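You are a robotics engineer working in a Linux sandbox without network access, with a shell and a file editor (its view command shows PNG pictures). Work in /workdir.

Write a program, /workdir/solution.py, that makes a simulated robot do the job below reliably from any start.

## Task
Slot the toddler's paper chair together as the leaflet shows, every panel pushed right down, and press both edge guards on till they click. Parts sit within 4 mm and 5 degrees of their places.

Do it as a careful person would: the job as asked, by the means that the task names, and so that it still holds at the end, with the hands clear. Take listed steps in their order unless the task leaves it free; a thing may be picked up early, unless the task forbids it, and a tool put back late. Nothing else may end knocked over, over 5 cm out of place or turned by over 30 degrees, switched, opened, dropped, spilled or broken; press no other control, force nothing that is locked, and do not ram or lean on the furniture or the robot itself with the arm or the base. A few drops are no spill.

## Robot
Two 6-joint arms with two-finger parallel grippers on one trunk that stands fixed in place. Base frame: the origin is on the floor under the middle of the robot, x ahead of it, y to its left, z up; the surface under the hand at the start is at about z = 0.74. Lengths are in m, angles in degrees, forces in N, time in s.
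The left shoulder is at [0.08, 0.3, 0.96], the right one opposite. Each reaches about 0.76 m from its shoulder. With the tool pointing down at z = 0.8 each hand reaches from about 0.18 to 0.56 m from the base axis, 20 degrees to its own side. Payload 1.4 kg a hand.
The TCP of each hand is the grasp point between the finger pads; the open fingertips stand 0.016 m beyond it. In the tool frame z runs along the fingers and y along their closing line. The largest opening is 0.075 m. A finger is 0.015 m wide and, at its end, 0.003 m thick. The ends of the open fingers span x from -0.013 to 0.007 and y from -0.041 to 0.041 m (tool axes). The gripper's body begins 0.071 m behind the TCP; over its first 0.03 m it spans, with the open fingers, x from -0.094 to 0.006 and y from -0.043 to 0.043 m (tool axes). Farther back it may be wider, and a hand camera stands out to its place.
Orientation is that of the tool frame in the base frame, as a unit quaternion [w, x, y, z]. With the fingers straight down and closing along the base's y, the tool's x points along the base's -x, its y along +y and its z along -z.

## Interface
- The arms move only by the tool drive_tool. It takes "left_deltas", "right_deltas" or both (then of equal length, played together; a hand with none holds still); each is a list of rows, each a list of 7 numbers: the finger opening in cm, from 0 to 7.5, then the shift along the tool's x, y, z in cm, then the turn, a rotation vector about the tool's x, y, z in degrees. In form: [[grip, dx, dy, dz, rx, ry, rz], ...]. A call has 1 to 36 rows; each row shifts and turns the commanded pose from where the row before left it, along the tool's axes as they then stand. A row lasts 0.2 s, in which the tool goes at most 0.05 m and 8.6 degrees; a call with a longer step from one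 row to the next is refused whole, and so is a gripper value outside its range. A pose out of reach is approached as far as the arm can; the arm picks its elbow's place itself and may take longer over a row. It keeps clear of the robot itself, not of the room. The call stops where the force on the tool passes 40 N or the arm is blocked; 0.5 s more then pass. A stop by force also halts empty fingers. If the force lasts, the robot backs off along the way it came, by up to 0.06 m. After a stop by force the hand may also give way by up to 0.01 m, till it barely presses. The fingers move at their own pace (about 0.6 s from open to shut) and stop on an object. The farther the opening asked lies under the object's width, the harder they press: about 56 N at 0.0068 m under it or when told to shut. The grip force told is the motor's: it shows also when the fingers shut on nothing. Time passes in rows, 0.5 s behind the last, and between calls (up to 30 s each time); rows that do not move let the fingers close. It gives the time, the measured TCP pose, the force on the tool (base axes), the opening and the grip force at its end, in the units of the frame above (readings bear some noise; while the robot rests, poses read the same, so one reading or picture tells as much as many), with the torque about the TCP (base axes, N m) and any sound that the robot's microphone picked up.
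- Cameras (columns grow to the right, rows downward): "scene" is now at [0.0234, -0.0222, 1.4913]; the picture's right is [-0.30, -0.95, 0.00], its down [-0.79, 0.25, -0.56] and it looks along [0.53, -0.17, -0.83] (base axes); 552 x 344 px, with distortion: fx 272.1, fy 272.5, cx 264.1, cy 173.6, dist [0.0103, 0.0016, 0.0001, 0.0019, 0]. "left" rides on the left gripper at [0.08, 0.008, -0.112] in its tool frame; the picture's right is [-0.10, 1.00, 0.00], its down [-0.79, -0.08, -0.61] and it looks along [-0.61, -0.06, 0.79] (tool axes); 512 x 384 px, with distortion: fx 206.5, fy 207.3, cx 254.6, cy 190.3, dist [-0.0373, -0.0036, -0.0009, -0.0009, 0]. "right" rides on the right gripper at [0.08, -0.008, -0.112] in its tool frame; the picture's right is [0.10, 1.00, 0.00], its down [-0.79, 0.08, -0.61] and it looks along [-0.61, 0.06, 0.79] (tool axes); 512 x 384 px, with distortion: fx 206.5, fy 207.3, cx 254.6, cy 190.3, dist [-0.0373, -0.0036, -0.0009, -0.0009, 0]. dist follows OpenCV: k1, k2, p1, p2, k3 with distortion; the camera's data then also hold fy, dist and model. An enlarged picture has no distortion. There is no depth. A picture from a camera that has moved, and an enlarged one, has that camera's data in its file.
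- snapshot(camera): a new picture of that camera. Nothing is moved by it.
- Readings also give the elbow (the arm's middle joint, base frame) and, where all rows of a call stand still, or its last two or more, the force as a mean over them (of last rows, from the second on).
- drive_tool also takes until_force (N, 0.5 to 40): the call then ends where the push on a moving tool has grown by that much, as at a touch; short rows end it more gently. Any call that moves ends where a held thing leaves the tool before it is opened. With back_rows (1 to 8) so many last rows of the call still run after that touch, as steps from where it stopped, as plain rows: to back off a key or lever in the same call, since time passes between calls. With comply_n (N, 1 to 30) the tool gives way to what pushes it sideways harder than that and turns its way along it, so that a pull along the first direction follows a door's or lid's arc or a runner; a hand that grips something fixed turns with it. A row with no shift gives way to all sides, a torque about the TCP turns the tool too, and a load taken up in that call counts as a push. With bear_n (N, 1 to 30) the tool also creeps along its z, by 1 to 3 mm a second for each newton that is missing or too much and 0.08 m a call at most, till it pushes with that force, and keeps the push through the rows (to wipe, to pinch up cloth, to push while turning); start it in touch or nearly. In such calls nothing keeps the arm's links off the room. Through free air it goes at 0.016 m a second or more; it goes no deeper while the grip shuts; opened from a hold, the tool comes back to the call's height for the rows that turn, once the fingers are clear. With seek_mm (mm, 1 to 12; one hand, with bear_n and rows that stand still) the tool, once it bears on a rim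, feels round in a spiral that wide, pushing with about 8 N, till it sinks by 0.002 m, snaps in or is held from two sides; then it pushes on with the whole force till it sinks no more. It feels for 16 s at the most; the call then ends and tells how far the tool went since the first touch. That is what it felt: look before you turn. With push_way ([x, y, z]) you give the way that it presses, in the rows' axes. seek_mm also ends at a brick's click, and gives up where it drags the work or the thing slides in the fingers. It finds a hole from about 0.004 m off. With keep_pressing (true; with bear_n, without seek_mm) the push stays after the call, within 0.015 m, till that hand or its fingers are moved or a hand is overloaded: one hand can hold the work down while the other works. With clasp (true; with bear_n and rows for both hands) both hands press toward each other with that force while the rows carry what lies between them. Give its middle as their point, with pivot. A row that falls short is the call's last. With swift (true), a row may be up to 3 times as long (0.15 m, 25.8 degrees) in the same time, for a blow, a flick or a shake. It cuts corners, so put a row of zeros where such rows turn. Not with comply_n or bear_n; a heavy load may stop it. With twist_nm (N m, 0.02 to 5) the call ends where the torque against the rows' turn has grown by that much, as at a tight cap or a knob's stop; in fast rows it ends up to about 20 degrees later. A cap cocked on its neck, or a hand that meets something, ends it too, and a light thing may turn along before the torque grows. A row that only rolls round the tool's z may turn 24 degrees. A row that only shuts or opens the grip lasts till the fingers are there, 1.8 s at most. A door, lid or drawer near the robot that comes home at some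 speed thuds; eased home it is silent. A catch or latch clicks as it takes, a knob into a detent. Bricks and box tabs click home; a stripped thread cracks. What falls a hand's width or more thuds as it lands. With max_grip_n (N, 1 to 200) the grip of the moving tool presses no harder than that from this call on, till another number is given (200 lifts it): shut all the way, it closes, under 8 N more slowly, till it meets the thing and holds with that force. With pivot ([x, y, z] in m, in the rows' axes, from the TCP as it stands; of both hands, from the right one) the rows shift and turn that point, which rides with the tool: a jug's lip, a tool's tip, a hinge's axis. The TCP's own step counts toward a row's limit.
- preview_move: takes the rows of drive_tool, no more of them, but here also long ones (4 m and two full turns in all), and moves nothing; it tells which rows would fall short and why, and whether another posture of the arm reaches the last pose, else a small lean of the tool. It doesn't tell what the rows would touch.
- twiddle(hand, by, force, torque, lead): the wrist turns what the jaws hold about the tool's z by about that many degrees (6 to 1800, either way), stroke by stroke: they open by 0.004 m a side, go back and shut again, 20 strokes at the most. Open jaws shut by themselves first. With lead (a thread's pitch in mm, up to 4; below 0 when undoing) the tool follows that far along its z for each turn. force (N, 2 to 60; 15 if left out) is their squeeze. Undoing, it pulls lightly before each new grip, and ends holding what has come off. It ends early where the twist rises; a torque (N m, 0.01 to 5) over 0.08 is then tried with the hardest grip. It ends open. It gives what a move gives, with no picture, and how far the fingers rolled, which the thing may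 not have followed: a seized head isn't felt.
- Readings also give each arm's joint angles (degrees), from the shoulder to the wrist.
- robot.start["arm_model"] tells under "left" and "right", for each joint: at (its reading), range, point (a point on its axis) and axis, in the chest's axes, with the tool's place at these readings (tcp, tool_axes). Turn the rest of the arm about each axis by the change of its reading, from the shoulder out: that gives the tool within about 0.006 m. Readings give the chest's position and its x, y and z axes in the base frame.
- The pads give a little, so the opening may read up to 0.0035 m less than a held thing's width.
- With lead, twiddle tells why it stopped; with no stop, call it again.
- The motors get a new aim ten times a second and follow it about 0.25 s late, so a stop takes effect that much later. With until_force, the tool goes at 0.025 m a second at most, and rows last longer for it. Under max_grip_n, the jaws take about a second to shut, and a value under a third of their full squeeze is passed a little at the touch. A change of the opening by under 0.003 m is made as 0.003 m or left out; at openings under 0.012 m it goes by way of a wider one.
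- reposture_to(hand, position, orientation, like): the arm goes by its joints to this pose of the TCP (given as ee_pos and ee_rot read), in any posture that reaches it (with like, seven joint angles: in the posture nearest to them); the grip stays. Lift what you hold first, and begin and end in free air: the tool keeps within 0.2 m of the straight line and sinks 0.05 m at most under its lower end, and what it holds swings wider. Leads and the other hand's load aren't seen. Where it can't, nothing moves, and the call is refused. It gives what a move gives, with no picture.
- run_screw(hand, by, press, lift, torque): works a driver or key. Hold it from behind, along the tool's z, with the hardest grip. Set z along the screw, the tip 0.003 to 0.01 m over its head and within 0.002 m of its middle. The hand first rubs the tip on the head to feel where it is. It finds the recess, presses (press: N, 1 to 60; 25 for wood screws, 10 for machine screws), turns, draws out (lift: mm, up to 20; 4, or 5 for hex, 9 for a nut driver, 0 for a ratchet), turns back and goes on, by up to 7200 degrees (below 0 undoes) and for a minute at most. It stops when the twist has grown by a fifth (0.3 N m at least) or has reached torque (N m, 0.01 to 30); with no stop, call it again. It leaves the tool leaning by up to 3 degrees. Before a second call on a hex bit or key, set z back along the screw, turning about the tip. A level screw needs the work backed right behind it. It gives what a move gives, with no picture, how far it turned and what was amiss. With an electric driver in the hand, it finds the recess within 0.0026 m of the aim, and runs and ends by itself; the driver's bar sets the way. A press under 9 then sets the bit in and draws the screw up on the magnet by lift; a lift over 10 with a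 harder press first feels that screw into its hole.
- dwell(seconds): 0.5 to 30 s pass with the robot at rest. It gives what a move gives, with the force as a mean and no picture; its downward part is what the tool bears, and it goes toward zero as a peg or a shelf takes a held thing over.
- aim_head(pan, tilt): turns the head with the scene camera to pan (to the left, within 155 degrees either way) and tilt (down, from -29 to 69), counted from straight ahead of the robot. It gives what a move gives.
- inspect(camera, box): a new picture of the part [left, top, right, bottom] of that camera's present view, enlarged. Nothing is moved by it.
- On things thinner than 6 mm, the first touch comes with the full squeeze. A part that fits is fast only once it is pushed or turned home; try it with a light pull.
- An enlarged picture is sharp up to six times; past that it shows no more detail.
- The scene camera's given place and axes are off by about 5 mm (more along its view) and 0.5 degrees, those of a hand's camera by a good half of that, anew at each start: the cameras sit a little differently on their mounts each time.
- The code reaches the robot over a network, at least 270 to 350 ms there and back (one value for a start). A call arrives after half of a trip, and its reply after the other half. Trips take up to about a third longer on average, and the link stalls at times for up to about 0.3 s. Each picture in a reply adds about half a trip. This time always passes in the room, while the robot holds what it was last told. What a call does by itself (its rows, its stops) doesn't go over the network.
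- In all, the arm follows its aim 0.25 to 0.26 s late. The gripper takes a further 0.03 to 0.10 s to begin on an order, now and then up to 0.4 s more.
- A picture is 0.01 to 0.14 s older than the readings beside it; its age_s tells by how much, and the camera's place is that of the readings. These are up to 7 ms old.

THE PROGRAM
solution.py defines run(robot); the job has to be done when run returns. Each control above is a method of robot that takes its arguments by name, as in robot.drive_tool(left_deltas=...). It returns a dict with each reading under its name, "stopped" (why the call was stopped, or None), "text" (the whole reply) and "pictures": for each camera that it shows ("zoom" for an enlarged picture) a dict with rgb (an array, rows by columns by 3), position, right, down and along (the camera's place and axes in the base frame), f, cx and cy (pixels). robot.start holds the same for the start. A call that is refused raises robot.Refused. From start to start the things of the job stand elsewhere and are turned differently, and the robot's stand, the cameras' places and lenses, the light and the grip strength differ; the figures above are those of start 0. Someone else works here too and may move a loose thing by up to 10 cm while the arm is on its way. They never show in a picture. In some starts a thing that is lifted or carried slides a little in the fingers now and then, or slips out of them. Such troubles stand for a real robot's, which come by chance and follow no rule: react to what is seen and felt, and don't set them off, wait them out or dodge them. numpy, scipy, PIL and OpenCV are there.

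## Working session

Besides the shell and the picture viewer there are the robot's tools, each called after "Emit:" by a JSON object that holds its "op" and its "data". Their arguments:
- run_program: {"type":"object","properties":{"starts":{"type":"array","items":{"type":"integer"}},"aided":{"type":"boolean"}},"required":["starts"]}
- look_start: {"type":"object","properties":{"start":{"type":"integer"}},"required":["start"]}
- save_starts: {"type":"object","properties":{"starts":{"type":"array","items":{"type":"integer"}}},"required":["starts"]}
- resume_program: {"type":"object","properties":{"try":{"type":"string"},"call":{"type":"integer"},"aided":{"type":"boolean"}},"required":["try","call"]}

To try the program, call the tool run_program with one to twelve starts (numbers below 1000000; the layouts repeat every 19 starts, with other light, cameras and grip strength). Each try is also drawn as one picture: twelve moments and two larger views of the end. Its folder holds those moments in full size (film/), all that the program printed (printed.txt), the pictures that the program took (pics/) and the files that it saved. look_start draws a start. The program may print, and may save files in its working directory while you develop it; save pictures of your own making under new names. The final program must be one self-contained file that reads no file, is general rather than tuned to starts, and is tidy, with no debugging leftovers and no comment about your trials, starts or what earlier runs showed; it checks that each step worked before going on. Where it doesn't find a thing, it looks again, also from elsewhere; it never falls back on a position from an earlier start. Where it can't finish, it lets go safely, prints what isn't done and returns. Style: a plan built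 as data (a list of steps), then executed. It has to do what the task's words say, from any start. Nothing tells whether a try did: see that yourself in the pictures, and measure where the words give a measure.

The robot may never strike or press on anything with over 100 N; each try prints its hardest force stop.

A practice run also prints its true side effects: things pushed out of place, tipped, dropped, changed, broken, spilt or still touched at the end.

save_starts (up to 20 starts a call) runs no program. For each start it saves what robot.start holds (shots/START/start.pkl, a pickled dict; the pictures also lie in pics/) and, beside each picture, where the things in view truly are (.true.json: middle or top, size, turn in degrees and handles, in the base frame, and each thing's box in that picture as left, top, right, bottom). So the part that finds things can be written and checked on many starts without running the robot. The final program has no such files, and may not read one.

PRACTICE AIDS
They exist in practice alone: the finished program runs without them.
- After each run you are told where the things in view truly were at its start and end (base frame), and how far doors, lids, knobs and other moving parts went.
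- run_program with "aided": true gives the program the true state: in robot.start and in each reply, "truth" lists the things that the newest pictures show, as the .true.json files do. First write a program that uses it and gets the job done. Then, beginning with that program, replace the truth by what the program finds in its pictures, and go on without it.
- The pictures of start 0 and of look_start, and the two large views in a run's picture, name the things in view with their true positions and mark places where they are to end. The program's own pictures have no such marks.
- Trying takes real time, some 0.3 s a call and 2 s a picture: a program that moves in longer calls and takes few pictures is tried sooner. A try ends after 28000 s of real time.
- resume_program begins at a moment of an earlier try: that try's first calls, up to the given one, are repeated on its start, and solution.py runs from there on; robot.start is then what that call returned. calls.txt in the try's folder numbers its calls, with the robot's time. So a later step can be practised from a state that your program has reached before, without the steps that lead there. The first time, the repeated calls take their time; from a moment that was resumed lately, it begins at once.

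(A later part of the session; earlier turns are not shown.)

```bash
cd /workdir/dev; cat src/50_hand.py
```

```text
# ---------------------------------------------------------------- hands

PARKED = np.array([-65.0, 10, 85, 70, 90, 0]) * DEG
STIFFNESS = np.array([80.0, 80, 80, 10, 10, 10])  # N m per radian
ROW_SHIFT, ROW_TURN = 0.046, 8.0 * DEG


class Trouble(Exception):
    """A step did not go as it should."""


class Unclear(Trouble):
    """The pictures do not show what they should."""


class Missing(Trouble):
    """A part is not found."""


class Offsets:
    """Learns from pictures how the true joints and tool differ from their readings."""

    TOOL = spread(3, 0.4)

    def __init__(self, arm):
        self.arm, self.seen = arm, []
        self.postures, self.weights, self.tool = np.zeros((0, 6)), np.zeros((0, 6)), np.eye(4)

    def likeness(self, q, ages):
        apart = ((q[:, None] - self.postures) ** 2).sum(2)
        return DEG ** 2 * (2.0 ** 2 + 0.7 ** 2 * np.exp(-apart / 1.5) + 0.25 ** 2 * np.exp(-apart / 0.3 - ages / 2))

    def joints(self, q):
        q = np.atleast_2d(q)
        return self.likeness(q, np.arange(len(self.postures))[::-1]) @ self.weights

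    def true(self, q):
        """True tool poses and joint places at joint readings."""
        T, joints = self.arm.forward(q + self.joints(q))
        return T @ self.tool, joints

    def reading(self, T):
        """The joint readings at which the tool truly has these poses, and the room left to the limits."""
        true, room = self.arm.solve(T @ inverse(self.tool))
        q = true - self.joints(true - self.joints(true))
        return q, np.minimum(room, self.arm.solve(self.arm.forward(q)[0])[1])

    def doubt(self, T):
        """From 0 to 1: how unlike all postures seen so far the one for this pose is."""
        return np.linalg.norm(self.postures - self.reading(T)[0], axis=1).min(initial=1.2) / 1.2

    def learn(self, q, T, sigma):
        self.seen = self.seen[-39:] + [(q, T, sigma, self.arm.slopes(q))]
        postures, poses, sigmas, slopes = (np.array(column) for column in zip(*self.seen))
        count = len(postures)
        self.postures, self.weights, self.tool = postures, np.zeros((count, 6)), np.eye(4)
        alike = self.likeness(postures, abs(np.arange(count)[:, None] - np.arange(count)))
        rows = slopes.reshape(-1, 6)
        gram = (rows @ rows.T * np.kron(alike, np.ones((6, 6))) + np.kron(np.ones((count, count)), np.diag(self.TOOL ** 2)))
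        noise, pull = np.hypot(sigmas, spread(0.3, 0.08)).ravel() ** 2, np.zeros((count, 6))
        for _ in range(3):
            guess = self.arm.forward(postures + alike @ self.weights)[0] @ self.tool
            left = np.ravel([twist(A, B) for A, B in zip(guess, poses)]) - noise * pull.ravel()
            pull += np.linalg.solve(gram + np.diag(noise), left).reshape(count, 6)
            self.weights = np.einsum("nij,ni->nj", slopes, pull)
            self.tool = moved(np.eye(4), self.TOOL ** 2 * pull.sum(0))


class Hand:
    """An arm with its gripper and camera; hold is the pose of its load in the tool."""

    def __init__(self, cell, side):
        self.cell, self.side, self.arm = cell, side, Arm(cell.reading, side)
        self.offsets, self.random = Offsets(self.arm), np.random.default_rng(0)
        self.command, self.opening = self.read(), min(0.075, self.tells("opening"))
        self.load, self.hold, self.width, self.last_grip, self.watching = None, None, 0.0, None, None
        picture = cell.reading["pictures"][side]
        self.camera = View(picture, inverse(self.command) @ camera_pose(picture))

    def tells(self, name):
        return self.cell.reading[f"{self.side}_{name}"]

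    def read(self):
        w, *v = self.tells("ee_rot")
        return pose(Rotation.from_quat([*v, w]).as_matrix(), self.tells("ee_pos"))

    def joints(self):
        return self.arm.solve(self.read())[0][0]

    def where(self):
        return self.offsets.true(self.joints())[0][0]

    def take(self, part, hold):
        self.load, self.hold, self.width, part.on = part, hold, float(self.tells("opening")), self
        part.T = self.where() @ hold

    def bodies(self, q=None):
        """Gripper, camera and links at these joint readings, or where they are now."""
        q = self.joints() if q is None else q
        T = self.offsets.true(q)[0][0]
        return [Body("hand", hand_shape(self.tells("opening")), T), Body("camera", CAMERA_BOOM, T),
                *self.arm.link_bodies(q + self.offsets.joints(q))]

    def bodies_at(self, *poses):
        return [body for q in self.offsets.reading(np.array(poses))[0] for body in self.bodies(q)]

    # ------------------------------------------------------------ moving

    def rows(self, postures):
        """Rows that lead the command through these joint readings, none of them too long."""
        rows = []
        for T in self.arm.forward(postures)[0]:
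            for count in range(int(max(np.linalg.norm(twist(self.command, T).reshape(2, 3), axis=1)
                                       / [0.049, 8.5 * DEG])) + 1, 0, -1):
                step = twist(self.command, T) / count
                self.command = moved(self.command, step)
                rows.append([self.opening * 100, *(step[:3] * 100).tolist(), *(step[3:] / DEG).tolist()])
        return rows

    def play(self, postures, **options):
        """Moves through joint readings. Returns why the move was stopped, if it was."""
        start, rows, self.watching = self.command, self.rows(postures), None
        for first in range(0, len(rows), 36):
            reply = self.cell.call("drive_tool", **{self.side + "_deltas": rows[first:first + 36]}, **options)
            if "row's line" in (reply["stopped"] or ""):
                way = twist(start, self.command)
                self.command = moved(start, way * (twist(start, self.read())[:3] @ way[:3] / max(way[:3] @ way[:3], 1e-9)).clip(0, 1))
                return reply["stopped"]
            if reply["stopped"] or "now the measured" in reply["text"] or "out of reach" in reply["text"]:
                self.command = self.read()
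                return reply["stopped"] or "out of reach"
        return None

    def aim(self):
        return self.arm.solve(self.command)[0][0]

    def grip(self, opening, **options):
        self.opening = float(opening)
        self.play(self.aim(), **options)
        return self.tells("opening")

    def straight(self, T, speed=0.1, onward=False, **options):
        """Takes the tool along a line to a true pose; onward keeps the lead that the command has over it."""
        lead = (self.aim() - self.joints()) * onward
        start = self.offsets.true(self.aim() - lead)[0][0]
        way = twist(start, T)
        count = int(max(np.linalg.norm(way[:3]) / speed * 5, np.linalg.norm(way[3:]) / ROW_TURN * 1.5)) + 1
        postures, room = self.offsets.reading(np.array([moved(start, way * k / count) for k in range(1, count + 1)]))
        if room.min() < -1:
            raise Trouble(f"the {self.side} arm cannot reach there")
        return self.play(postures + lead, **options)

    def leaning(self, q, force):
        """The command at which the joints' springs push the tool with a force."""
        true = q + self.offsets.joints(q)[0]
        return q + self.arm.slopes(true)[:3].T @ (force @ self.arm.forward(true)[0][0, :3, :3]) / STIFFNESS

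    def push(self, force):
        """Pushes for a moment on something that holds the tool up."""
        way = np.linspace(self.aim(), self.leaning(self.joints(), force), 30)
        way = way[np.cumprod(self.arm.solve(self.arm.forward(way)[0])[1] > -1) > 0]
        way = np.linspace(way[0], way[-1], max(4, int(self.row_marks(way)[-1]) + 2))
        self.play(np.vstack([way[1:], way[::-1], way[0]]))

    def rise(self, height, **options):
        """Withdraws upward, slanting toward the chair's front as far as the arm's reach demands."""
        ways = [share * height * (Z - slant * self.cell.frame.T[:3, 0]) for share in (1, 0.6, 0.3) for slant in (0, 0.5, 1.2)]
        rooms = self.offsets.reading(np.array([shift(way) @ self.where() for way in ways]))[1]
        self.withdraw(ways[rooms.clip(None, 1).argmax()], **options)

    def withdraw(self, way, **options):
        """Shifts the tool till the readings show it, however hard the command pressed it against something."""
        goal = shift(way) @ self.where()
        for _ in range(3):
            if self.straight(goal, **options):
                return
            if (goal - self.where())[:3, 3] @ unit(way) < 0.012:
                return self.take_up_lag()
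            self.command = self.read()

    def take_up_lag(self):
        """In free air the command cannot be far from the readings, whatever it was taken to be."""
        lag = twist(self.command, self.read())
        self.command = moved(self.command, lag * np.clip(np.linalg.norm(lag * [1, 1, 1, 0.2, 0.2, 0.2]) / 0.012, 0.1, 1))

    def settle(self, T, within=1.0 * MM):
        """Makes up for the joints' friction till the readings put the tool at a true pose."""
        goal = self.offsets.reading(T)[0][0]
        for _ in range(4):
            off = twist(self.where(), T)
            if np.linalg.norm(off * [1, 1, 0.5, 0.1, 0.1, 0.1]) < within:
                break
            self.play(self.aim() + goal - self.joints())

    def row_marks(self, postures):
        """How many rows it takes to each of these closely spaced joint readings."""
        T = self.arm.forward(postures)[0]
        turns = Rotation.from_matrix(T[:-1, :3, :3].transpose(0, 2, 1) @ T[1:, :3, :3]).magnitude()
        rows = np.max([np.linalg.norm(np.diff(T[:, :3, 3], axis=0), axis=1) / ROW_SHIFT, turns / ROW_TURN,
                       abs(np.diff(postures, axis=0)).max(1) / (10 * DEG)], axis=0)
        return np.r_[0, np.cumsum(rows)]

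    def paced(self, corners):
        """Joint readings along a path, one per row, slow at its ends."""
        fine = np.vstack([np.linspace(a, b, 40) for a, b in zip(corners, corners[1:])])
        gone = self.row_marks(fine)
        steps = np.r_[0.5, np.ones(int(gone[-1])), 0.5]
        marks = np.cumsum(steps) * gone[-1] / steps.sum()
        return np.array([np.interp(marks, gone, joint) for joint in fine.T]).T

    def travel(self, goal, opening=None):
        """Goes round everything to joint readings or to a true pose."""
        if goal.ndim == 2:
            (goal,), (room,) = self.offsets.reading(goal)
            if room < -1:
                raise Trouble(f"the {self.side} arm cannot reach there")
        self.opening = self.opening if opening is None else opening
        self.take_up_lag()
        stopped = self.play(self.paced(self.route(self.aim(), goal)))
        if stopped:
            raise Trouble(f"the {self.side} arm was stopped on its way: {stopped}")
        self.take_up_lag()

    def parked(self):
        return abs(self.aim() - PARKED).max() < 0.1

    def park(self):
        if not self.parked():
            self.travel(PARKED)

    # ------------------------------------------------------------ keeping clear

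    def room(self, q, obstacles, balls):
        """How far links, and balls that ride on the tool, keep from the obstacles at these joint readings."""
        T, joints = self.offsets.true(q)
        links, radii = self.arm.link_balls(joints)
        riding = carried(T, balls)
        own = np.linalg.norm(riding[:, ::3, None] - links[:, None, :7], axis=3) - balls[::3, 3, None] - radii[:7]
        ahead = ((joints[:, 3] - joints[:, 0]) * unit(joints[:, 0] - self.arm.base)).sum(1)
        return np.min([clearance(riding, balls[:, 3], obstacles), clearance(links, radii, obstacles),
                       own.min((1, 2)) + 0.01, ahead - 0.07], axis=0)

    def ease(self, *stations, slack=0):
        """For candidate tool poses at several stations, each given with an opening and its obstacles:
        the least room to limits (degrees) and obstacles (mm, plus slack). The fingertips may come closer."""
        least = np.full(len(stations[0][0]), 12.0)
        for poses, opening, obstacles in stations:
            q, room = self.offsets.reading(poses)
            least, balls = np.minimum(least, room), hand_balls(opening)
            balls[balls[:, 2] > -0.03, 3] -= 10 * MM
            hopeful = np.flatnonzero(least > -3)
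            for some in np.array_split(hopeful, len(hopeful) // 100 + 1) if len(hopeful) else ():
                least[some] = np.minimum(least[some], self.room(q[some], obstacles, balls) / MM + slack)
        return least

    def route(self, start, goal, margin=0.09):
        """Corners of a short, low and clear path between two joint readings, with the load over the table if that can be."""
        obstacles = self.cell.obstacles(self)
        balls = hand_balls(max(self.opening, self.tells("opening")))
        if self.load:
            riding = self.load.shape.balls
            balls = np.vstack([balls, np.c_[apply(self.hold, riding[:, :3]), riding[:, 3]]])
        ends = np.array([start, goal])
        at_ends = self.room(ends, obstacles, balls) - 2 * MM

        def inland(q):
            """How far beyond the table's edge the middle of the load is, as far as that matters."""
            middles = self.offsets.true(q)[0] @ self.hold[:, 3] if self.load else np.ones((len(q), 1))
            return np.minimum(middles[:, 0] - self.cell.edge, margin)

        def reached(a, b):
            """The last clear posture on the way from a to b."""
            q = np.linspace(a, b, int(np.linalg.norm((b - a) * [1, 1, 1, 0.7, 0.6, 0.4]) / 0.04) + 2)
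            needed = (at_ends + 0.03 * np.linalg.norm(q[:, None] - ends, axis=2)).min(1).clip(None, 0.03)
            needed[inland(q) < inland(ends).min() - 0.02] = np.inf
            for first in range(0, len(q), 10):
                blocked = self.room(q[first:first + 10], obstacles, balls) < needed[first:first + 10]
                if blocked.any():
                    return q[max(0, first + blocked.argmax() - 1)]
            return b

        def clear(path):
            return all(reached(a, b) is b for a, b in zip(path, path[1:]))

        if clear([start, goal]):
            return [start, goal]
        path = explore(self.arm, start, goal, reached, self.random)
        if path:
            return shortened(self.arm, path, clear)
        if self.load and margin > 0:
            return self.route(start, goal, -1)
        raise Trouble(f"the {self.side} arm finds no clear way")


def explore(arm, start, goal, reached, random):
    """A clear path, found by two trees that grow toward each other."""
    def grow(tree, toward):
        path = min(tree, key=lambda p: np.linalg.norm(p[-1] - toward))
        end = reached(path[-1], toward)
        if end is toward or np.linalg.norm(end - path[-1]) > 0.05:
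            path = path + [end]
            tree.append(path)
        return path

    trees, level = [[[start]], [[goal]]], arm.forward([start, goal])[0][:, 2, 3].max()
    for turn in range(600):
        targets = start + (goal - start) * random.uniform(-0.1, 1.1) + random.normal(size=(30, 6)) * min(0.7, 0.15 + turn / 150)
        targets = targets.clip(*arm.span)
        heights = arm.forward(targets)[0][:, 2, 3] - level
        near = grow(trees[turn % 2], targets[abs(heights - random.uniform(0, 0.04 + 0.002 * turn)).argmin()])
        far = grow(trees[1 - turn % 2], near[-1])
        if far[-1] is near[-1]:
            return (near + far[-2::-1])[::-1 if turn % 2 else 1]
    return None


def shortened(arm, path, clear):
    """A path with stretches of it replaced by shorter and lower ones that are clear, too."""
    random = np.random.default_rng(0)

    def cost(corners):
        q = np.vstack([np.linspace(a, b, 8) for a, b in zip(corners, corners[1:])])
        steps = np.diff(np.c_[arm.forward(q)[0][:, :3, 3] * [1, 1, 2], 0.1 * q], axis=0)
        return np.linalg.norm(steps, axis=1).sum() + 0.01 * len(corners)

    for _ in range(150):
        marks = np.sort(random.uniform(-0.5, len(path) - 0.5, 2)).clip(0, len(path) - 1)
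        a, b = np.array([np.interp(marks, range(len(path)), joint) for joint in np.transpose(path)]).T
        aside = random.normal(size=(random.integers(2), 6)) * random.uniform(0, 0.25) * np.linalg.norm(b - a)
        stretch = [a, *((a + b) / 2 + aside).clip(*arm.span), b]
        trial = path[:int(np.ceil(marks[0]))] + stretch + path[int(marks[1]) + 1:]
        if cost(trial) < cost(path) and clear(stretch):
            path = trial
    return path
```

```bash
cd /workdir/dev; cat src/60_cell.py
```

```text
# ---------------------------------------------------------------- what stands where

HEAD_AIMS = (0, 53), (8, 58), (-6, 50)
ON_TABLE = spread([2, 2, 0.3], [0.05, 0.05, 0.4])
IN_HAND = spread([3, 2, 3], [0.6, 2.5, 0.6]), spread([3, 2, 3], [2.2, 2.5, 1])  # thin things, wide things
TABLE = Body("table", Shape([((-300, 1500), (-1500, 1500), (640, 740))]), np.eye(4))
TRUNK = Body("trunk", Shape([((-300, 170), (-450, 450), (640, 862)), ((-300, 10), (-70, 70), (640, 1600)),
                             ((-300, 80), (-110, 110), (1400, 1600))]), np.eye(4))
RACK = [("rear bar", BAR, 0, -119, "brown"), ("front bar", BAR, 0, -85, "brown"),  # panels in the stand's axes
        ("right rib", RIB, 40, -51, "brown"), ("middle rib", RIB, 40, -17, "brown"), ("left rib", RIB, 40, 17, "brown"),
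        ("yellow slat", SLAT, 0, 51, "yellow"), ("green slat", SLAT, 0, 85, "green"), ("red slat", SLAT, 0, 119, "red")]
SHAPES = {"channel": CHANNEL, **{name: shape for name, shape, *_ in RACK}}


class Cell:
    """The robot and everything on its table."""

    def __init__(self, robot):
        self.robot, self.reading = robot, dict(robot.start)
        self.left, self.right = self.hands = Hand(self, "left"), Hand(self, "right")
        self.head_fix, self.wide, self.edge = np.eye(4), None, 0.0
        self.frame = Body("frame", FRAME, shift(Z * TABLE_TOP))
        self.stand = Body("stand", STAND, shift(Z * TABLE_TOP), "grey")
        self.things = [self.frame, self.stand, *self.racked()]
        self.beyond, self.lost, self.heard = [], [], ""

    def call(self, control, **arguments):
        try:
            reply = getattr(self.robot, control)(**arguments)
        except self.robot.Refused as refusal:
            raise Trouble(f"{control} was refused: {refusal}") from None
        self.reading.update(reply)
        self.heard += str(reply.get("heard") or "")
        for hand in self.hands:
            if hand.load:
                hand.load.T = hand.where() @ hand.hold
                if hand.tells("opening") < hand.width - 3.5 * MM:
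                    part, part.on, hand.load, hand.command = hand.load, None, None, hand.read()
                    raise Trouble(f"the {part.name} slipped out of the {hand.side} hand")
        return reply

    def racked(self):
        """The panels as the stand holds them."""
        return [Body(name, shape, self.stand.T @ shift([x * MM, y * MM, PLATE * MM - shape.hull[0, 2]]), colour, self.stand)
                for name, shape, x, y, colour in RACK]

    def waiting(self, name):
        """The parts of this name that are not in the chair yet."""
        parts = [body for body in self.things if body.name == name and body.on is not self.frame]
        if not parts:
            raise Missing(f"the {name} is not found")
        return parts

    def placed(self, name, place):
        """The part of this name that was let go at a place in the chair, if there is one."""
        return next((part for part in self.group(self.frame) if part.name == name
                     and np.linalg.norm((part.T - self.frame.T @ place)[:2, 3]) < 0.02), None)

    def group(self, body):
        return [body] + [part for part in self.things if part.on is body]

    def put(self, body, T):
        """Notes a new pose for a body and all that is slotted into it."""
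        Freedom(self.group(body), body.T, ON_TABLE).move_to(T)

    def holder(self):
        return next((hand for hand in self.hands if hand.load), None)

    def other(self, hand):
        return self.right if hand is self.left else self.left

    def fixtures(self, but=None):
        return [TABLE, TRUNK, *self.beyond, *(body for body in self.things if body is not but)]

    def obstacles(self, hand):
        return self.fixtures(hand.load) + self.other(hand).bodies()

    def make_way(self, hand):
        """Parks the other hand."""
        self.other(hand).park()

    # ------------------------------------------------------------ pictures

    def head_view(self, points=None):
        """The scene camera's picture, enlarged on these points if any are given."""
        if points is None:
            picture = self.call("snapshot", camera="scene")["pictures"]["scene"]
        else:
            picture = self.call("inspect", camera="scene", box=self.wide.box_round(points, 6))["pictures"]["zoom"]
        return View(picture, camera_pose(picture) @ self.head_fix, self.left.bodies() + self.right.bodies())

    def hand_view(self, hand, points=None):
        if points is None:
            picture = self.call("snapshot", camera=hand.side)["pictures"][hand.side]
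        else:
            box = hand.camera.box_round(apply(inverse(hand.where()), points), 2.5)
            picture = self.call("inspect", camera=hand.side, box=box)["pictures"]["zoom"]
        covers = hand.bodies()[:1] + self.other(hand).bodies()
        return View(picture, hand.where() @ inverse(hand.read()) @ camera_pose(picture), covers)

    def observe(self, hand, points, loose=(), detail=None, apart=None):
        """Corrects the places of a hand, its load and the things around from new pictures, and returns these.

        The scene camera is enlarged on points, the hand's on detail. loose pairs parts with how far they may be off;
        apart is a part that is left out of it.
        """
        near = [self.hand_view(hand)] + ([] if detail is None else [self.hand_view(hand, detail)])
        views = near + [self.head_view(points)]
        known = [b for b in self.things if b is not apart]
        standing = [b for b in known if b.on is not hand]
        tool = Body("tool", None, hand.where())
        held = [hand.load] if hand.load else []
        freedoms = [Freedom(self.group(b), b.T, ON_TABLE) for b in standing if not b.on]
        for freedom in freedoms[:2]:
            members = [b for b in freedom.members if b is not apart]
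            if agreement(views[-1:], members, self.things)[1] > 100:
                share = match(freedom, views[-1:], members, self.things, (0.9, 4), 0.68)
                if share < (0.55 if members[1:] else 0.45) + 0.12 * (np.linalg.norm(freedom.gone[:2]) > 0.012):
                    raise Unclear(f"the {members[0].name} is not where it was")
        doubt = hand.offsets.doubt(tool.T)
        freedoms.append(Freedom([tool, *near, *(v.covers[0] for v in near), *held], tool.T, spread(3 + 5 * doubt, 0.9 + 1.4 * doubt)))
        match(freedoms[-1], near, standing, self.things, (1, 1.6, 2.6), 0.66)
        singles = [Freedom([part], part.T, sigma) for part, sigma in loose]
        for single in singles:
            match(single, views, single.members, self.things, (1, 2.5), 0.66)
        for part in held:
            singles.append(Freedom([part], tool.T, IN_HAND[hand.width > 0.02]))
            plain = agreement(views[-1:], held, self.things)[1] > 45
            match(singles[-1], views, held, self.things, (0.4, 1, 2.5) if plain else (0.1, 1, 2.5), 0.8 if plain else 0.5)
        sigmas = refine(freedoms + singles, views, known, self.things, (3, 3, 2, 2, 2, 2))
        share, count = agreement(near, standing, self.things)
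        if share > 0.52 and count >= 20:
            hand.offsets.learn(hand.joints(), tool.T, sigmas[len(freedoms) - 1])
        elif count >= 100:
            raise Unclear(f"the {hand.side} hand's camera does not show what it should")
        self.note_holds()
        return views

    def note_holds(self):
        for hand in self.hands:
            if hand.load:
                hand.hold = inverse(hand.where()) @ hand.load.T

    def measure(self, hand, part, sigma, points, detail, guesses=(np.eye(4),)):
        """Fits a part to the pictures of an idle hand and of the head, from each of some guesses in its own axes.

        Returns the share of its edges that agree.
        """
        views, fits = self.observe(hand, points, (), detail, part), []
        for part.T in part.T @ np.array(guesses):
            share = match(Freedom([part], part.T, sigma), views, [part], self.things, (0.3, 1, 1.8), 0.8)
            if part.shape is SLAT:
                slide(views[-1], part, self.things)
                share = match(Freedom([part], part.T, sigma), views, [part], self.things, (0.3,), 0.8)
            fits.append((share, part.T))
        print("   guesses", np.round([share for share, _ in fits], 2))
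        share, part.T = max(fits, key=lambda fit: fit[0])
        self.note_holds()
        print("   measured", round(share, 2), ["%.2f/%d" % agreement([v], [part], self.things) for v in views])
        return share

    # ------------------------------------------------------------ finding things

    def find(self, body, xs, ys, yaws):
        """Finds the frame or the stand, with all that is slotted into it. Returns the view that shows it."""
        group, home, fits = self.group(body), body.T, []
        swept = itertools.islice(sweep(self.wide, group, xs, ys, heading(home) + yaws * DEG), 4)
        for T in itertools.chain([home] if self.beyond else [], swept):
            self.put(body, T)
            view = self.head_view(np.vstack([member.corners() for member in group]))
            before, fine = view.T, Freedom(group, body.T, spread([6, 6, 0.1], [0.01, 0.01, 1.5]))
            search(fine, [view], group)
            refine([fine, Freedom([view], view.T, self.head_spread())], [view], group)
            fits.append((agreement([view], group, self.things if self.beyond else group)[0], body.T, view))
            print("   found", body.name, round(fits[-1][0], 2))
            view.T = before
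            self.put(body, home)
            if fits[-1][0] > 0.73:
                break
        share, T, view = max(fits, key=lambda fit: fit[0], default=(0, None, None))
        if share > 0.55:
            self.put(body, T)
            return view
        if self.beyond and group == [self.stand]:
            return self.head_view(body.corners())
        raise Unclear(f"the {body.name} is not found")

    def head_spread(self):
        return spread([4, 4, 7], 0.4) * (0.1 if self.beyond else 1)

    def find_furniture(self):
        """Finds frame and stand, and levels the scene camera by them."""
        views = [self.find(self.frame, np.arange(0.28, 0.7, 0.008), np.arange(-0.28, 0.3, 0.008), np.arange(-42, 43, 3))]
        views.append(self.find(self.stand, np.arange(0.26, 0.7, 0.01), self.frame.T[1, 3] + np.arange(0.22, 0.5, 0.006),
                               np.arange(-27, 28, 3)))
        before = views[0].T
        freedoms = [Freedom(self.group(b), b.T, spread([8, 8, 0.1], [0.01, 0.01, 1.5])) for b in (self.frame, self.stand)]
        freedoms.append(Freedom(views, before, self.head_spread()))
        refine(freedoms, views, self.group(self.frame) + self.group(self.stand), reaches=(7, 6, 5, 4, 3, 2, 2, 2))
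        self.head_fix, self.wide.T = (moved(T, twist(before, views[0].T)) for T in (self.head_fix, self.wide.T))

    def missing(self, name):
        return sum(step.part == name for step in PLAN) - sum(body.name == name for body in self.things)

    def find_channels(self):
        """Finds the channels that still lie to the right of the frame."""
        probe = Body("channel", CHANNEL, shift(Z * (TABLE_TOP + PLATE * MM - CHANNEL.hull[0, 2])))
        top = np.array(list(itertools.product(np.linspace(-135, 135, 10), (-15, 0, 15), [26.5]))) * MM
        self.wide.blank("brown", self.things, probe.corners()[:, 2].max())
        places = sweep(self.wide, [probe], np.arange(0.24, 0.7, 0.008), np.arange(-0.75, self.frame.T[1, 3] - 0.1, 0.005),
                       np.arange(-45, 46, 3) * DEG, self.things[:], top)
        found = []
        for T in itertools.islice((T for T in places if overlap(Body("channel", CHANNEL, T), found) < 0.3), 10):
            channel = Body("channel", CHANNEL, T)
            view = self.head_view(channel.corners())
            freedom = Freedom([channel], T @ shift(Z * CHANNEL.hull[1, 2]), spread([6, 5, 2], [5, 0.4, 2]))
            search(freedom, [view], [channel], self.things, 900)
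            refine([freedom], [view], [channel], self.things)
            if 0.5 < agreement([view], [channel], self.things)[0] < 0.9:
                gain, fitted = best_side_up(channel, [view], self.things)
                channel = fitted if gain > 30 else channel
            print("   channel", channel.T[:3, 3].round(3), "%.2f/%d" % agreement([view], [channel], self.things), "%.2f/%d" % agreement([view], [channel], self.things, True))
            if overlap(channel, found) < 0.05 and agreement([view], [channel], self.things)[0] > (0.68 if self.lost else 0.6):
                found.append(channel)
                self.things.append(channel)
            if not self.missing("channel"):
                break

    def look_from_aside(self, part):
        """Pictures of a part that is not among the known things yet, by the head and the nearer empty hand."""
        spot, views = apply(inverse(self.frame.T), part.T[:3, 3]), None
        hand = self.other(self.holder()) if self.holder() else self.left if spot[1] > -0.03 else self.right
        self.things.append(part)
        with contextlib.suppress(Trouble):
            post_watcher(self, hand, spot, self.things, 0.8)
            views = self.observe(hand, part.corners(), apart=part)
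        with contextlib.suppress(Trouble):
            hand.park()
        self.things.remove(part)
        if not views:
            self.find_furniture()
        return views or [self.head_view(part.corners())]

    def find_fallen(self, part, scatter):
        """Looks round where a part was lost, and then closely at the likeliest place."""
        places = [self.frame.T @ step.place for step in PLAN if step.part == part.name]
        slots = places + [body.T for body in self.racked() if body.name == part.name]
        views = [self.head_view(cube_round(np.r_[part.T[:2, 3], 0.8], np.array([0.13 + scatter, 0.13 + scatter, 0.04])))]
        gain, probe = best_fit(part, slots + fallen_poses(part, views, self.things, scatter), views, self.things)
        print("   glimpsed", part.name, round(gain), probe and probe.T[:3, 3].round(3))
        if gain > 4 or scatter > 0.1:
            if gain <= 4:
                probe = Body(part.name, part.shape, pose(Z * heading(part.T), [*part.T[:2, 3], 0.8]), part.colour)
            views = self.look_from_aside(probe)
            poses = fallen_poses(probe, views, self.things, 0.025 if gain > 4 else 0.07, 30000)
            gain, probe = best_fit(part, [probe.T, *slots, *poses], views, self.things)
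        if gain > 4:
            gain, probe = best_side_up(probe, views, self.things)
        if gain > 8:
            print("   fallen", part.name, round(gain), "%.2f/%d" % agreement(views, [probe], self.things), probe.T[:3, 3].round(3), round(heading(probe.T) / DEG), probe.T[2, :3].round(2))
            near = [0.008, 0.008, 0.02 if part.shape is SLAT else 0.01]
            if probe.T[2, 2] > 0.95 and any((abs(twist(T, probe.T)[:3]) < near).all() for T in places):
                probe.on = self.frame
            self.things.append(probe)

    def survey(self):
        """With both arms parked: finds everything that is not in a hand, with the head turned otherwise if need be."""
        self.lost += [body for body in self.things if not body.on and body.name in SHAPES]
        for aim, scatter in zip(HEAD_AIMS, (0.07, 0.11, 0.2)):
            self.call("aim_head", pan=aim[0], tilt=aim[1])
            self.wide = self.head_view()
            self.things = [b for b in self.things if b.on or b in (self.frame, self.stand)]
            try:
                self.find_furniture()
            except Unclear:
                if aim == HEAD_AIMS[-1]:
                    raise
                continue
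            if self.missing("channel"):
                self.find_channels()
            for part in self.lost:
                if self.missing(part.name) and overlap(part, [b for b in self.things if b.name == part.name]) < 0.5:
                    self.find_fallen(part, scatter)
            if not any(map(self.missing, SHAPES)):
                self.lost = []
                break
        if not self.beyond:
            self.beyond, self.edge = self.unknown_ground(), self.table_edge()

    def table_edge(self):
        """How far ahead the table begins: where the colour sets in that it has between the frame's sides."""
        inner = apply(self.frame.T, list(itertools.product(np.linspace(-0.13, -0.02, 9), np.linspace(-0.06, 0.06, 9), [0])))
        xs = np.arange(0.1, self.frame.corners()[:, 0].min() + 0.02, 0.002)
        strip = np.array([[(x, y, TABLE_TOP) for y in np.arange(-0.4, 0.4, 0.01)] for x in xs])
        table, hues = (np.diff(self.wide.at(self.wide.tones, points)) for points in (inner, strip))
        alike = (np.linalg.norm(hues - np.median(table, axis=0), axis=2) < 0.08).mean(1)
        rises = np.convolve(alike, np.repeat((1, -1), 8) / 8, "valid")
        return xs[8 + rises.argmax()] if rises.max() > 0.3 else TRUNK.shape.hull[1, 0]

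    def unknown_ground(self):
        """Boxes that keep the arms from whatever else stands behind the channels or left of the stand."""
        back = max(channel.corners()[:, 0].max() for channel in self.waiting("channel")) / MM + 30
        side, left = (f(b.corners()[:, 1]) / MM for f, b in ((np.min, self.frame), (np.max, self.stand)))
        return [Body("beyond", Shape([box]), np.eye(4)) for box in (((back, 1200), (-900, side - 30), (740, 1010)),
                                                                  ((100, 1200), (left + 50, 1200), (740, 870)))]

    def open_view(self):
        """Raises both hands and swings them out of the scene camera's way."""
        rows = {}
        for hand in self.hands:
            raised = hand.arm.solve(shift(Z * 0.12) @ hand.command)[0][0]
            rows[hand.side + "_deltas"] = hand.rows(hand.paced([hand.aim(), raised, PARKED]))
        length = max(map(len, rows.values()))
        self.call("drive_tool", **{k: r + [[r[-1][0], 0, 0, 0, 0, 0, 0]] * (length - len(r)) for k, r in rows.items()})
```

```bash
cd /workdir/dev; cat src/65_grips.py
```

```text
# ---------------------------------------------------------------- grips

HALF_TURN = pose(Z * np.pi)
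RACKED_SPREAD = spread([3, 1, 0.5], [1.5, 0.3, 0.4])
LOOSE_SPREAD = spread([4, 3, 1.5], [3, 0.4, 1.5])
# T and the way back are in the part's axes; with a final grip the part can be brought to its place
Grip = collections.namedtuple("Grip", "T back width opening force cost final", defaults=[False])


class Kind:
    """How a kind of part is taken from above and slotted in (mm, N)."""

    def __init__(self, side, width, opening, depth, spots, catches=(), release=-1, force=200):
        self.side, self.spots, self.force = side, spots, force
        self.width, self.opening, self.depth, self.release = (v * MM for v in (width, opening, depth, release))
        self.catches = np.array(catches) * MM


KINDS = {BAR: Kind("left", 6, 26, 14, (-90, -76, -44, -30, -16, 16, 30, 44, 76, 90), (90, 45)),
         RIB: Kind("left", 6, 26, 14, (-75, -25, 25, 75), (70, 35)),
         SLAT: Kind("left", 6, 26, 14, range(-120, 121, 15)),
         CHANNEL: Kind("right", 48, 63, -3, range(-120, 121, 15), (47, 22), 15, 30)}
PINCHES = {  # other ways to hold a part: closing line, width, opening, and the x, y and z of spots between the fingers
    BAR: [(X, 52, 56, [30], [0], (22, 38)), (X, 22, 26, [135], [0], (-38, -15)), (Y, 6, 20, (30, 90, 139), [0], (40, -40))],
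    RIB: [(X, 34, 46, [25], [0], (18, 28)), (X, 34, 38, [75], [0], [28]), (X, 29, 33, [93.5], [0], [-28]),
          (Z, 70, 75, (25, 58), [0], [0]), (Y, 6, 20, (25, 62, 103), [0], (30, -30))],
    SLAT: [(Z, 52, 66, (0, 30, 60, 90, 137), [0], [0]), (X, 22, 26, [135], [0], [-18]),
           (Y, 6, 20, (20, 60, 100, 139), [0], (21, -21))],
    CHANNEL: [(Z, 53, 67, (30, 90, 137), (-14, 14), [0]), (Y, 48, 63, (30, 90, 137), [0], (-14, 14))]}
EDGE_FORCE = 30


def raised(T, height):
    return shift(Z * height) @ T


def backed(T, distance):
    return T @ shift(-Z * distance)


def lean_of(part):
    return np.arctan2(part.T[2, 1], part.T[2, 2])


def righted(part, height):
    """In a part's axes: its pose if it were stood up straight about its middle line at some height."""
    return pose(-X * lean_of(part), Z * height) @ shift(-Z * height)


def tool_poses(T, grips, distance=0.0):
    """The tool's poses for these grips on a part at pose T, drawn back by a distance."""
    poses = np.array([grip.T for grip in grips])
    poses[:, :3, 3] += distance * np.array([grip.back for grip in grips])
    return T @ poses


def fitting(shape, grips):
    """Those grips at which the gripper's body and camera are clear of the part."""
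    balls = hand_balls(0)
    balls = balls[balls[:, 2] < -0.07]
    balls[-1, 3] += 0.015
    gaps = clearance(carried(tool_poses(np.eye(4), grips), balls), balls[:, 3], [Body("part", shape, np.eye(4))])
    return list(itertools.compress(grips, gaps > 4 * MM))


@functools.cache
def top_grips(shape):
    """Grips on a part's faces from above."""
    kind = KINDS[shape]
    return fitting(shape, [Grip(top_grip([spot * MM, 0, shape.hull[1, 2] - kind.depth], tilt * DEG, spin * DEG), Z,
                                kind.width, kind.opening, kind.force, abs(spot) / 40 + abs(tilt) / 25)
                           for spot, tilt, spin in itertools.product(kind.spots, range(-35, 61, 5), (0, 180))])


@functools.cache
def spare_grips(shape):
    """Grips from all round for a part that has fallen over: across its edges, on a tab, or on the very rim."""
    grips = []
    for line, width, opening, xs, *spots in PINCHES[shape]:
        square = pose(np.c_[np.cross(line, np.roll(line, 1)), line, np.roll(line, 1)])
        for *spot, flip, turn, askew, out in itertools.product(
                {*xs, *(-x for x in xs)}, *spots, (0, 180), range(0, 360, 15), (0, -20, 20) if width < 20 else [0], (7, 13)):
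            T = shift(np.array(spot) * MM) @ square @ pose(Y * turn * DEG) @ pose(X * askew * DEG) @ pose(Z * flip * DEG)
            cost = abs(spot[0]) / 40 + 5 * abs(T[0, 2]) + out / 3 + 20 / (opening - width) + abs(askew) / 5
            grips.append(Grip(backed(T, out * MM), -T[:3, 2], width * MM, opening * MM, EDGE_FORCE if width > 6 else 200, cost))
    return fitting(shape, grips)


# ---------------------------------------------------------------- taking a part

def get_bearings(cell, hand, over):
    """Before a hand's first job: looks down on things from high above, to learn how far its readings are off."""
    if not hand.offsets.seen:
        cell.make_way(hand)
        x, y = min(over.T[0, 3], 0.48), over.T[1, 3]
        options = np.array(list(itertools.product((0, 0.04, 0.08, 0.12), (0, 0.04), (0, 10, 20, 30))))
        poses = np.array([top_grip([x - back, y, 0.96 + up], tilt * DEG) for back, up, tilt in options])
        q, room = hand.offsets.reading(poses)
        ease = np.minimum(room, hand.room(q, cell.obstacles(hand), hand_balls(0.075)) / MM - 30)
        hand.travel(poses[(ease.clip(None, 5) - options @ [20, 20, 0.08]).argmax()])
        cell.observe(hand, over.corners())


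def look(cell, hand, points, loose=(), detail=None):
    """Looks with a hand's own camera and the head's, and makes sure that the parts in question are there."""
    views = cell.observe(hand, points, loose, detail)
    for part in [part for part, _ in loose] + ([hand.load] if hand.load else []):
        share, count = agreement(views, [part], cell.things)
        ends, end_count = agreement(views, [part], cell.things, ends_only=True)
        slid = part.shape is CHANNEL and not part.on and end_count >= 8 and ends < 0.5
        if share < (0.4 if part is hand.load else 0.5) or count < 8 or slid:
            part.on = part.on if part.on in cell.hands else None
            raise Unclear(f"the {part.name} is not where it was")


def close_in(hand, goal, look_anew, within=3 * MM):
    """Looks and corrects till the tool truly stands at the pose that goal() gives."""
    lever = max(0.04, hand.load.shape.hull[1, 0]) if hand.load else 0.14
    for _ in range(4):
        look_anew()
        off = np.linalg.norm(twist(hand.where(), goal()) * [1, 1, 1, lever, lever, lever])
        if off > within:
            hand.straight(goal())
        hand.settle(goal(), within / 3)
        if off < 2 * within:
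            return
    raise Trouble(f"the {hand.side} hand does not come to rest in its place")


def reach_for(hand, part, T):
    """Takes the open fingers round a part, or back again if they do not get there freely."""
    start = hand.where()
    way = (T - start)[:3, 3]
    if hand.straight(T, until_force=12) or (T - hand.where())[:3, 3] @ unit(way) > 0.009:
        hand.straight(start)
        raise Trouble(f"the {hand.side} hand met something on its way to the {part.name}")
    hand.settle(T, 1.5 * MM)


def close_on(hand, part, grip):
    """Shuts the fingers on a part, and returns its pose in the tool. They centre it, and square it if it is thin."""
    hold, hand.last_grip = inverse(hand.where()) @ part.T, grip
    if abs(hand.grip(0, max_grip_n=grip.force) - grip.width + MM) > 3.6 * MM:
        hand.grip(grip.opening)
        raise Trouble(f"the {hand.side} hand did not close on the {part.name}")
    if grip.width < 0.02:
        across = hold[:3, abs(hold[1, :3]).argmax()]
        hold = pose(np.cross(across, Y * np.sign(across[1]))) @ hold
    return shift(-Y * apply(hold, grip.T[:3, 3])[1]) @ hold


def approach(cell, hand, part, grip):
    """Brings a hand by sight to its grip on a part."""
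    if part.on:
        play = RACKED_SPREAD if part.on is cell.stand else spread(2, 0.8)
    else:
        play = ON_TABLE if part is cell.frame else LOOSE_SPREAD if part.T[2, 2] > 0.9 else FALLEN_SPREAD
    within = np.clip((grip.opening - grip.width) / 3, 2 * MM, 5 * MM)

    def before(distance):
        return tool_poses(part.T, [grip], distance)[0]

    def look_anew():
        look(cell, hand, part.corners(), [(part, play)])

    hand.travel(before(0.056 + 0.025 * hand.offsets.doubt(before(0))), grip.opening)
    close_in(hand, lambda: before(0.046), look_anew, within)
    reach_for(hand, part, before(0))
    if not part.on:
        look_anew()
        hand.settle(before(0), within)


def grasp(cell, hand, part, grip):
    approach(cell, hand, part, grip)
    return close_on(hand, part, grip)


def way_out(cell, hand):
    """How far a hand has to draw its load from under whatever overhangs it, before it can lift it."""
    rim, obstacles = apply(hand.load.T, rim_of(hand.load.shape)), cell.fixtures(hand.load)

    def merit(aside):
        shifts = np.vstack([np.linspace(aside / 2, aside, 5) + Z * 0.008, aside + np.outer(np.arange(0.01, 0.1, 0.005), Z)])
        gap = clearance(rim + shifts[:, None], np.zeros(len(rim)), obstacles).min() / MM
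        ease = hand.ease((np.array([shift(way) @ hand.where() for way in shifts[4::3]]), hand.width, obstacles)).min()
        return min(gap, 9) + min(ease, 0) - np.linalg.norm(aside) / 0.015 + 6 * (not aside.any())

    return max((apply(pose(Z * turn * DEG), X * far) for far in (0, 0.015, 0.03, 0.045) for turn in range(0, 360, 30)), key=merit)


def pick_up(cell, hand, part, grip):
    loose = not part.on
    hand.take(part, grasp(cell, hand, part, grip))
    aside = way_out(cell, hand) if loose else np.zeros(3)
    if aside.any():
        print("   aside", (aside / MM).round())
        hand.straight(shift(aside + Z * 0.008) @ hand.where())
    hand.straight(raised(hand.where(), 0.1), 0.15)
    cell.observe(hand, part.corners())


def let_go(hand, on, by=0.012):
    part = hand.load
    hand.load, part.on = None, on
    hand.grip(min(0.075, hand.tells("opening") + by))


# ---------------------------------------------------------------- passing a part from hand to hand

def fingertip_gaps(cell, part, grips):
    """For grips of one opening: how near (mm) the open fingertips come to anything on their way."""
    balls = hand_balls(grips[0].opening)
    tips = balls[balls[:, 2] > -0.03]
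    return np.min([clearance(carried(tool_poses(part.T, grips, distance), tips), tips[:, 3], cell.fixtures(), 0.004)
                   for distance in (0, 0.005, 0.012, 0.025)], axis=0) / MM


def takeable(cell, hand, part, grips, slack):
    """Those grips with which a hand can pick a part up, with some slack (mm) to brush past things. Tight ones cost more."""
    obstacles, result = cell.fixtures(part), []
    for opening, group in itertools.groupby(grips, lambda grip: grip.opening):
        some = list(group)
        poses = tool_poses(part.T, some)
        ease = hand.ease((poses, opening, obstacles), (tool_poses(part.T, some, 0.065), opening, obstacles),
                         (raised(poses, 0.1), opening, []), slack=slack)
        result += [grip._replace(cost=grip.cost + 2 * max(0, 9 - e) + 2 * (4 - gap))
                   for grip, e, gap in zip(some, ease, fingertip_gaps(cell, part, some)) if e > 3 - slack / 2 and gap > -0.7 - slack / 3]
    return result


def grip_pairs(firsts, seconds):
    """Pairs of grips that two hands can have on one part, the cheapest first, each with the gap between the hands."""
    if not firsts or not seconds:
        return []
    firsts = sorted(firsts, key=lambda grip: grip.cost)
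    balls, pairs = hand_balls(seconds[0].opening), []
    takers = np.hstack([carried(tool_poses(np.eye(4), seconds, distance), balls) for distance in (0, 0.06)])
    for k in np.unique(np.geomspace(1, len(firsts), 20000 // len(seconds)).astype(int)) - 1:
        giver = [Body("hand", shape, tool_poses(np.eye(4), [firsts[k]], distance)[0])
                 for shape in (hand_shape(firsts[k].opening), CAMERA_BOOM) for distance in (0, 0.045)]
        gaps = clearance(takers, np.tile(balls[:, 3], 2), giver)
        pairs += [(firsts[k], second, gap) for second, gap in zip(seconds, gaps) if gap > 0.012]
    return sorted(pairs, key=lambda pair: pair[0].cost + pair[1].cost + max(0, 33 - pair[2] / MM) / 2)


def plan_meeting(cell, giver, part, pairs):
    """A pair of grips for the giver and the other hand, and a pose in the air at which both can hold a part so."""
    taker, obstacles = cell.other(giver), cell.fixtures(part)
    level = np.array([pose(Z * yaw * DEG, at) for *at, yaw in itertools.product(
        np.arange(0.3, 0.55, 0.04), np.arange(-0.12, 0.2, 0.06), (0.97, 1.0, 1.06, 1.12), range(0, 360, 15))])
    for inland, roll in itertools.product((0.075, -1), (0, 45, -45, 90, -90)):
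        places, rooms = level[level[:, 0, 3] > cell.edge + inland] @ pose(X * roll * DEG), {}
        places = places[clearance(carried(places, part.shape.corners), np.zeros(8), obstacles) > 0.03]
        far = np.linalg.norm(places[:, :3, 3] - apply(cell.frame.T, [-0.06, 0, 0.28]), axis=1)
        for first, second, gap in pairs[:200] + pairs[200::len(pairs) // 200 + 1]:
            for hand, grip in ((giver, first), (taker, second)):
                if (hand, id(grip)) not in rooms:
                    rooms[hand, id(grip)] = np.minimum(*(hand.arm.comfort(tool_poses(places, [grip], d)) for d in (0, 0.06)))
            room = np.minimum(rooms[giver, id(first)], rooms[taker, id(second)]).clip(None, 15)
            for place in places[np.argsort(15 * far - room - 99 * (room > 9))[:min(12, (room > 9).sum())]]:
                giving, q = (place @ first.T)[None], taker.offsets.reading(tool_poses(place, [second]))[0]
                if (clearance(carried(place[None], part.shape.balls), part.shape.balls[:, 3], obstacles)[0] > 0.025
                        and giver.ease((giving, first.opening, obstacles))[0] > 8
                        and taker.ease(*((tool_poses(place, [second], d), second.opening, obstacles) for d in (0, 0.06)))[0] > 8
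                        and taker.room(q, giver.bodies_at(*giving), hand_balls(second.opening))[0] > min(0.025, gap - 0.008)):
                    print("   meeting", giver.side, roll, round(heading(place) / DEG), place[:3, 3].round(2), "first", (first.T[:3, 3] / MM).round(), first.T[:3, 2].round(2), round(first.width / MM), round(first.cost, 1), "second", (second.T[:3, 3] / MM).round(), second.T[:3, 2].round(2), second.final, round(gap / MM))
                    return first, second, place
    return None


def plan_hand_over(cell, part, finals, slack=0):
    """Giver, both grips and meeting place for passing a part on, to one of the other hand's final grips if that can be.

    Failing that, it goes to a grip from which it can be passed back.
    """
    if part.on in cell.hands:
        firsts = {part.on: [part.on.last_grip._replace(T=inverse(part.on.hold))]}
    else:
        grips = top_grips(part.shape) + ([] if part.on else spare_grips(part.shape))
        firsts = {hand: takeable(cell, hand, part, grips, slack) for hand in cell.hands}
    givers = sorted(filter(firsts.get, firsts), key=lambda hand: min(grip.cost for grip in firsts[hand]))
    for direct, giver in itertools.product((True, False), givers):
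        seconds = finals[cell.other(giver)]
        if not direct:
            onward = grip_pairs(top_grips(part.shape), (finals[giver] or seconds)[:10])
            seconds = list({id(first): first for first, _, gap in onward if gap > 0.025}.values())
        meeting = plan_meeting(cell, giver, part, grip_pairs(firsts[giver], seconds))
        if meeting:
            return giver, *meeting
    if not slack and not part.on:
        return plan_hand_over(cell, part, finals, 4)
    raise Trouble(f"no way is found to get hold of the {part.name}")


def pass_along(cell, part, finals):
    """Picks a part up and passes it between the hands till one of them has it by one of its final grips."""
    for hand in cell.hands:
        get_bearings(cell, hand, part.on if part.on is cell.stand and hand is cell.left else cell.frame)
    for _ in range(4):
        giver, first, second, meeting = plan_hand_over(cell, part, finals)
        if not giver.load:
            cell.make_way(giver)
            pick_up(cell, giver, part, first)
            continue
        taker = cell.other(giver)
        cell.make_way(giver)
        giver.travel(meeting @ inverse(giver.hold))
        cell.observe(giver, part.corners())
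        hold = grasp(cell, taker, part, second)
        let_go(giver, None, first.opening - first.width + MM)
        taker.take(part, hold)
        giver.straight(shift(part.T[:3, :3] @ first.back * 0.045) @ giver.where())
        if second.final:
            return
    raise Trouble(f"the {part.name} does not get into the right grip")
```

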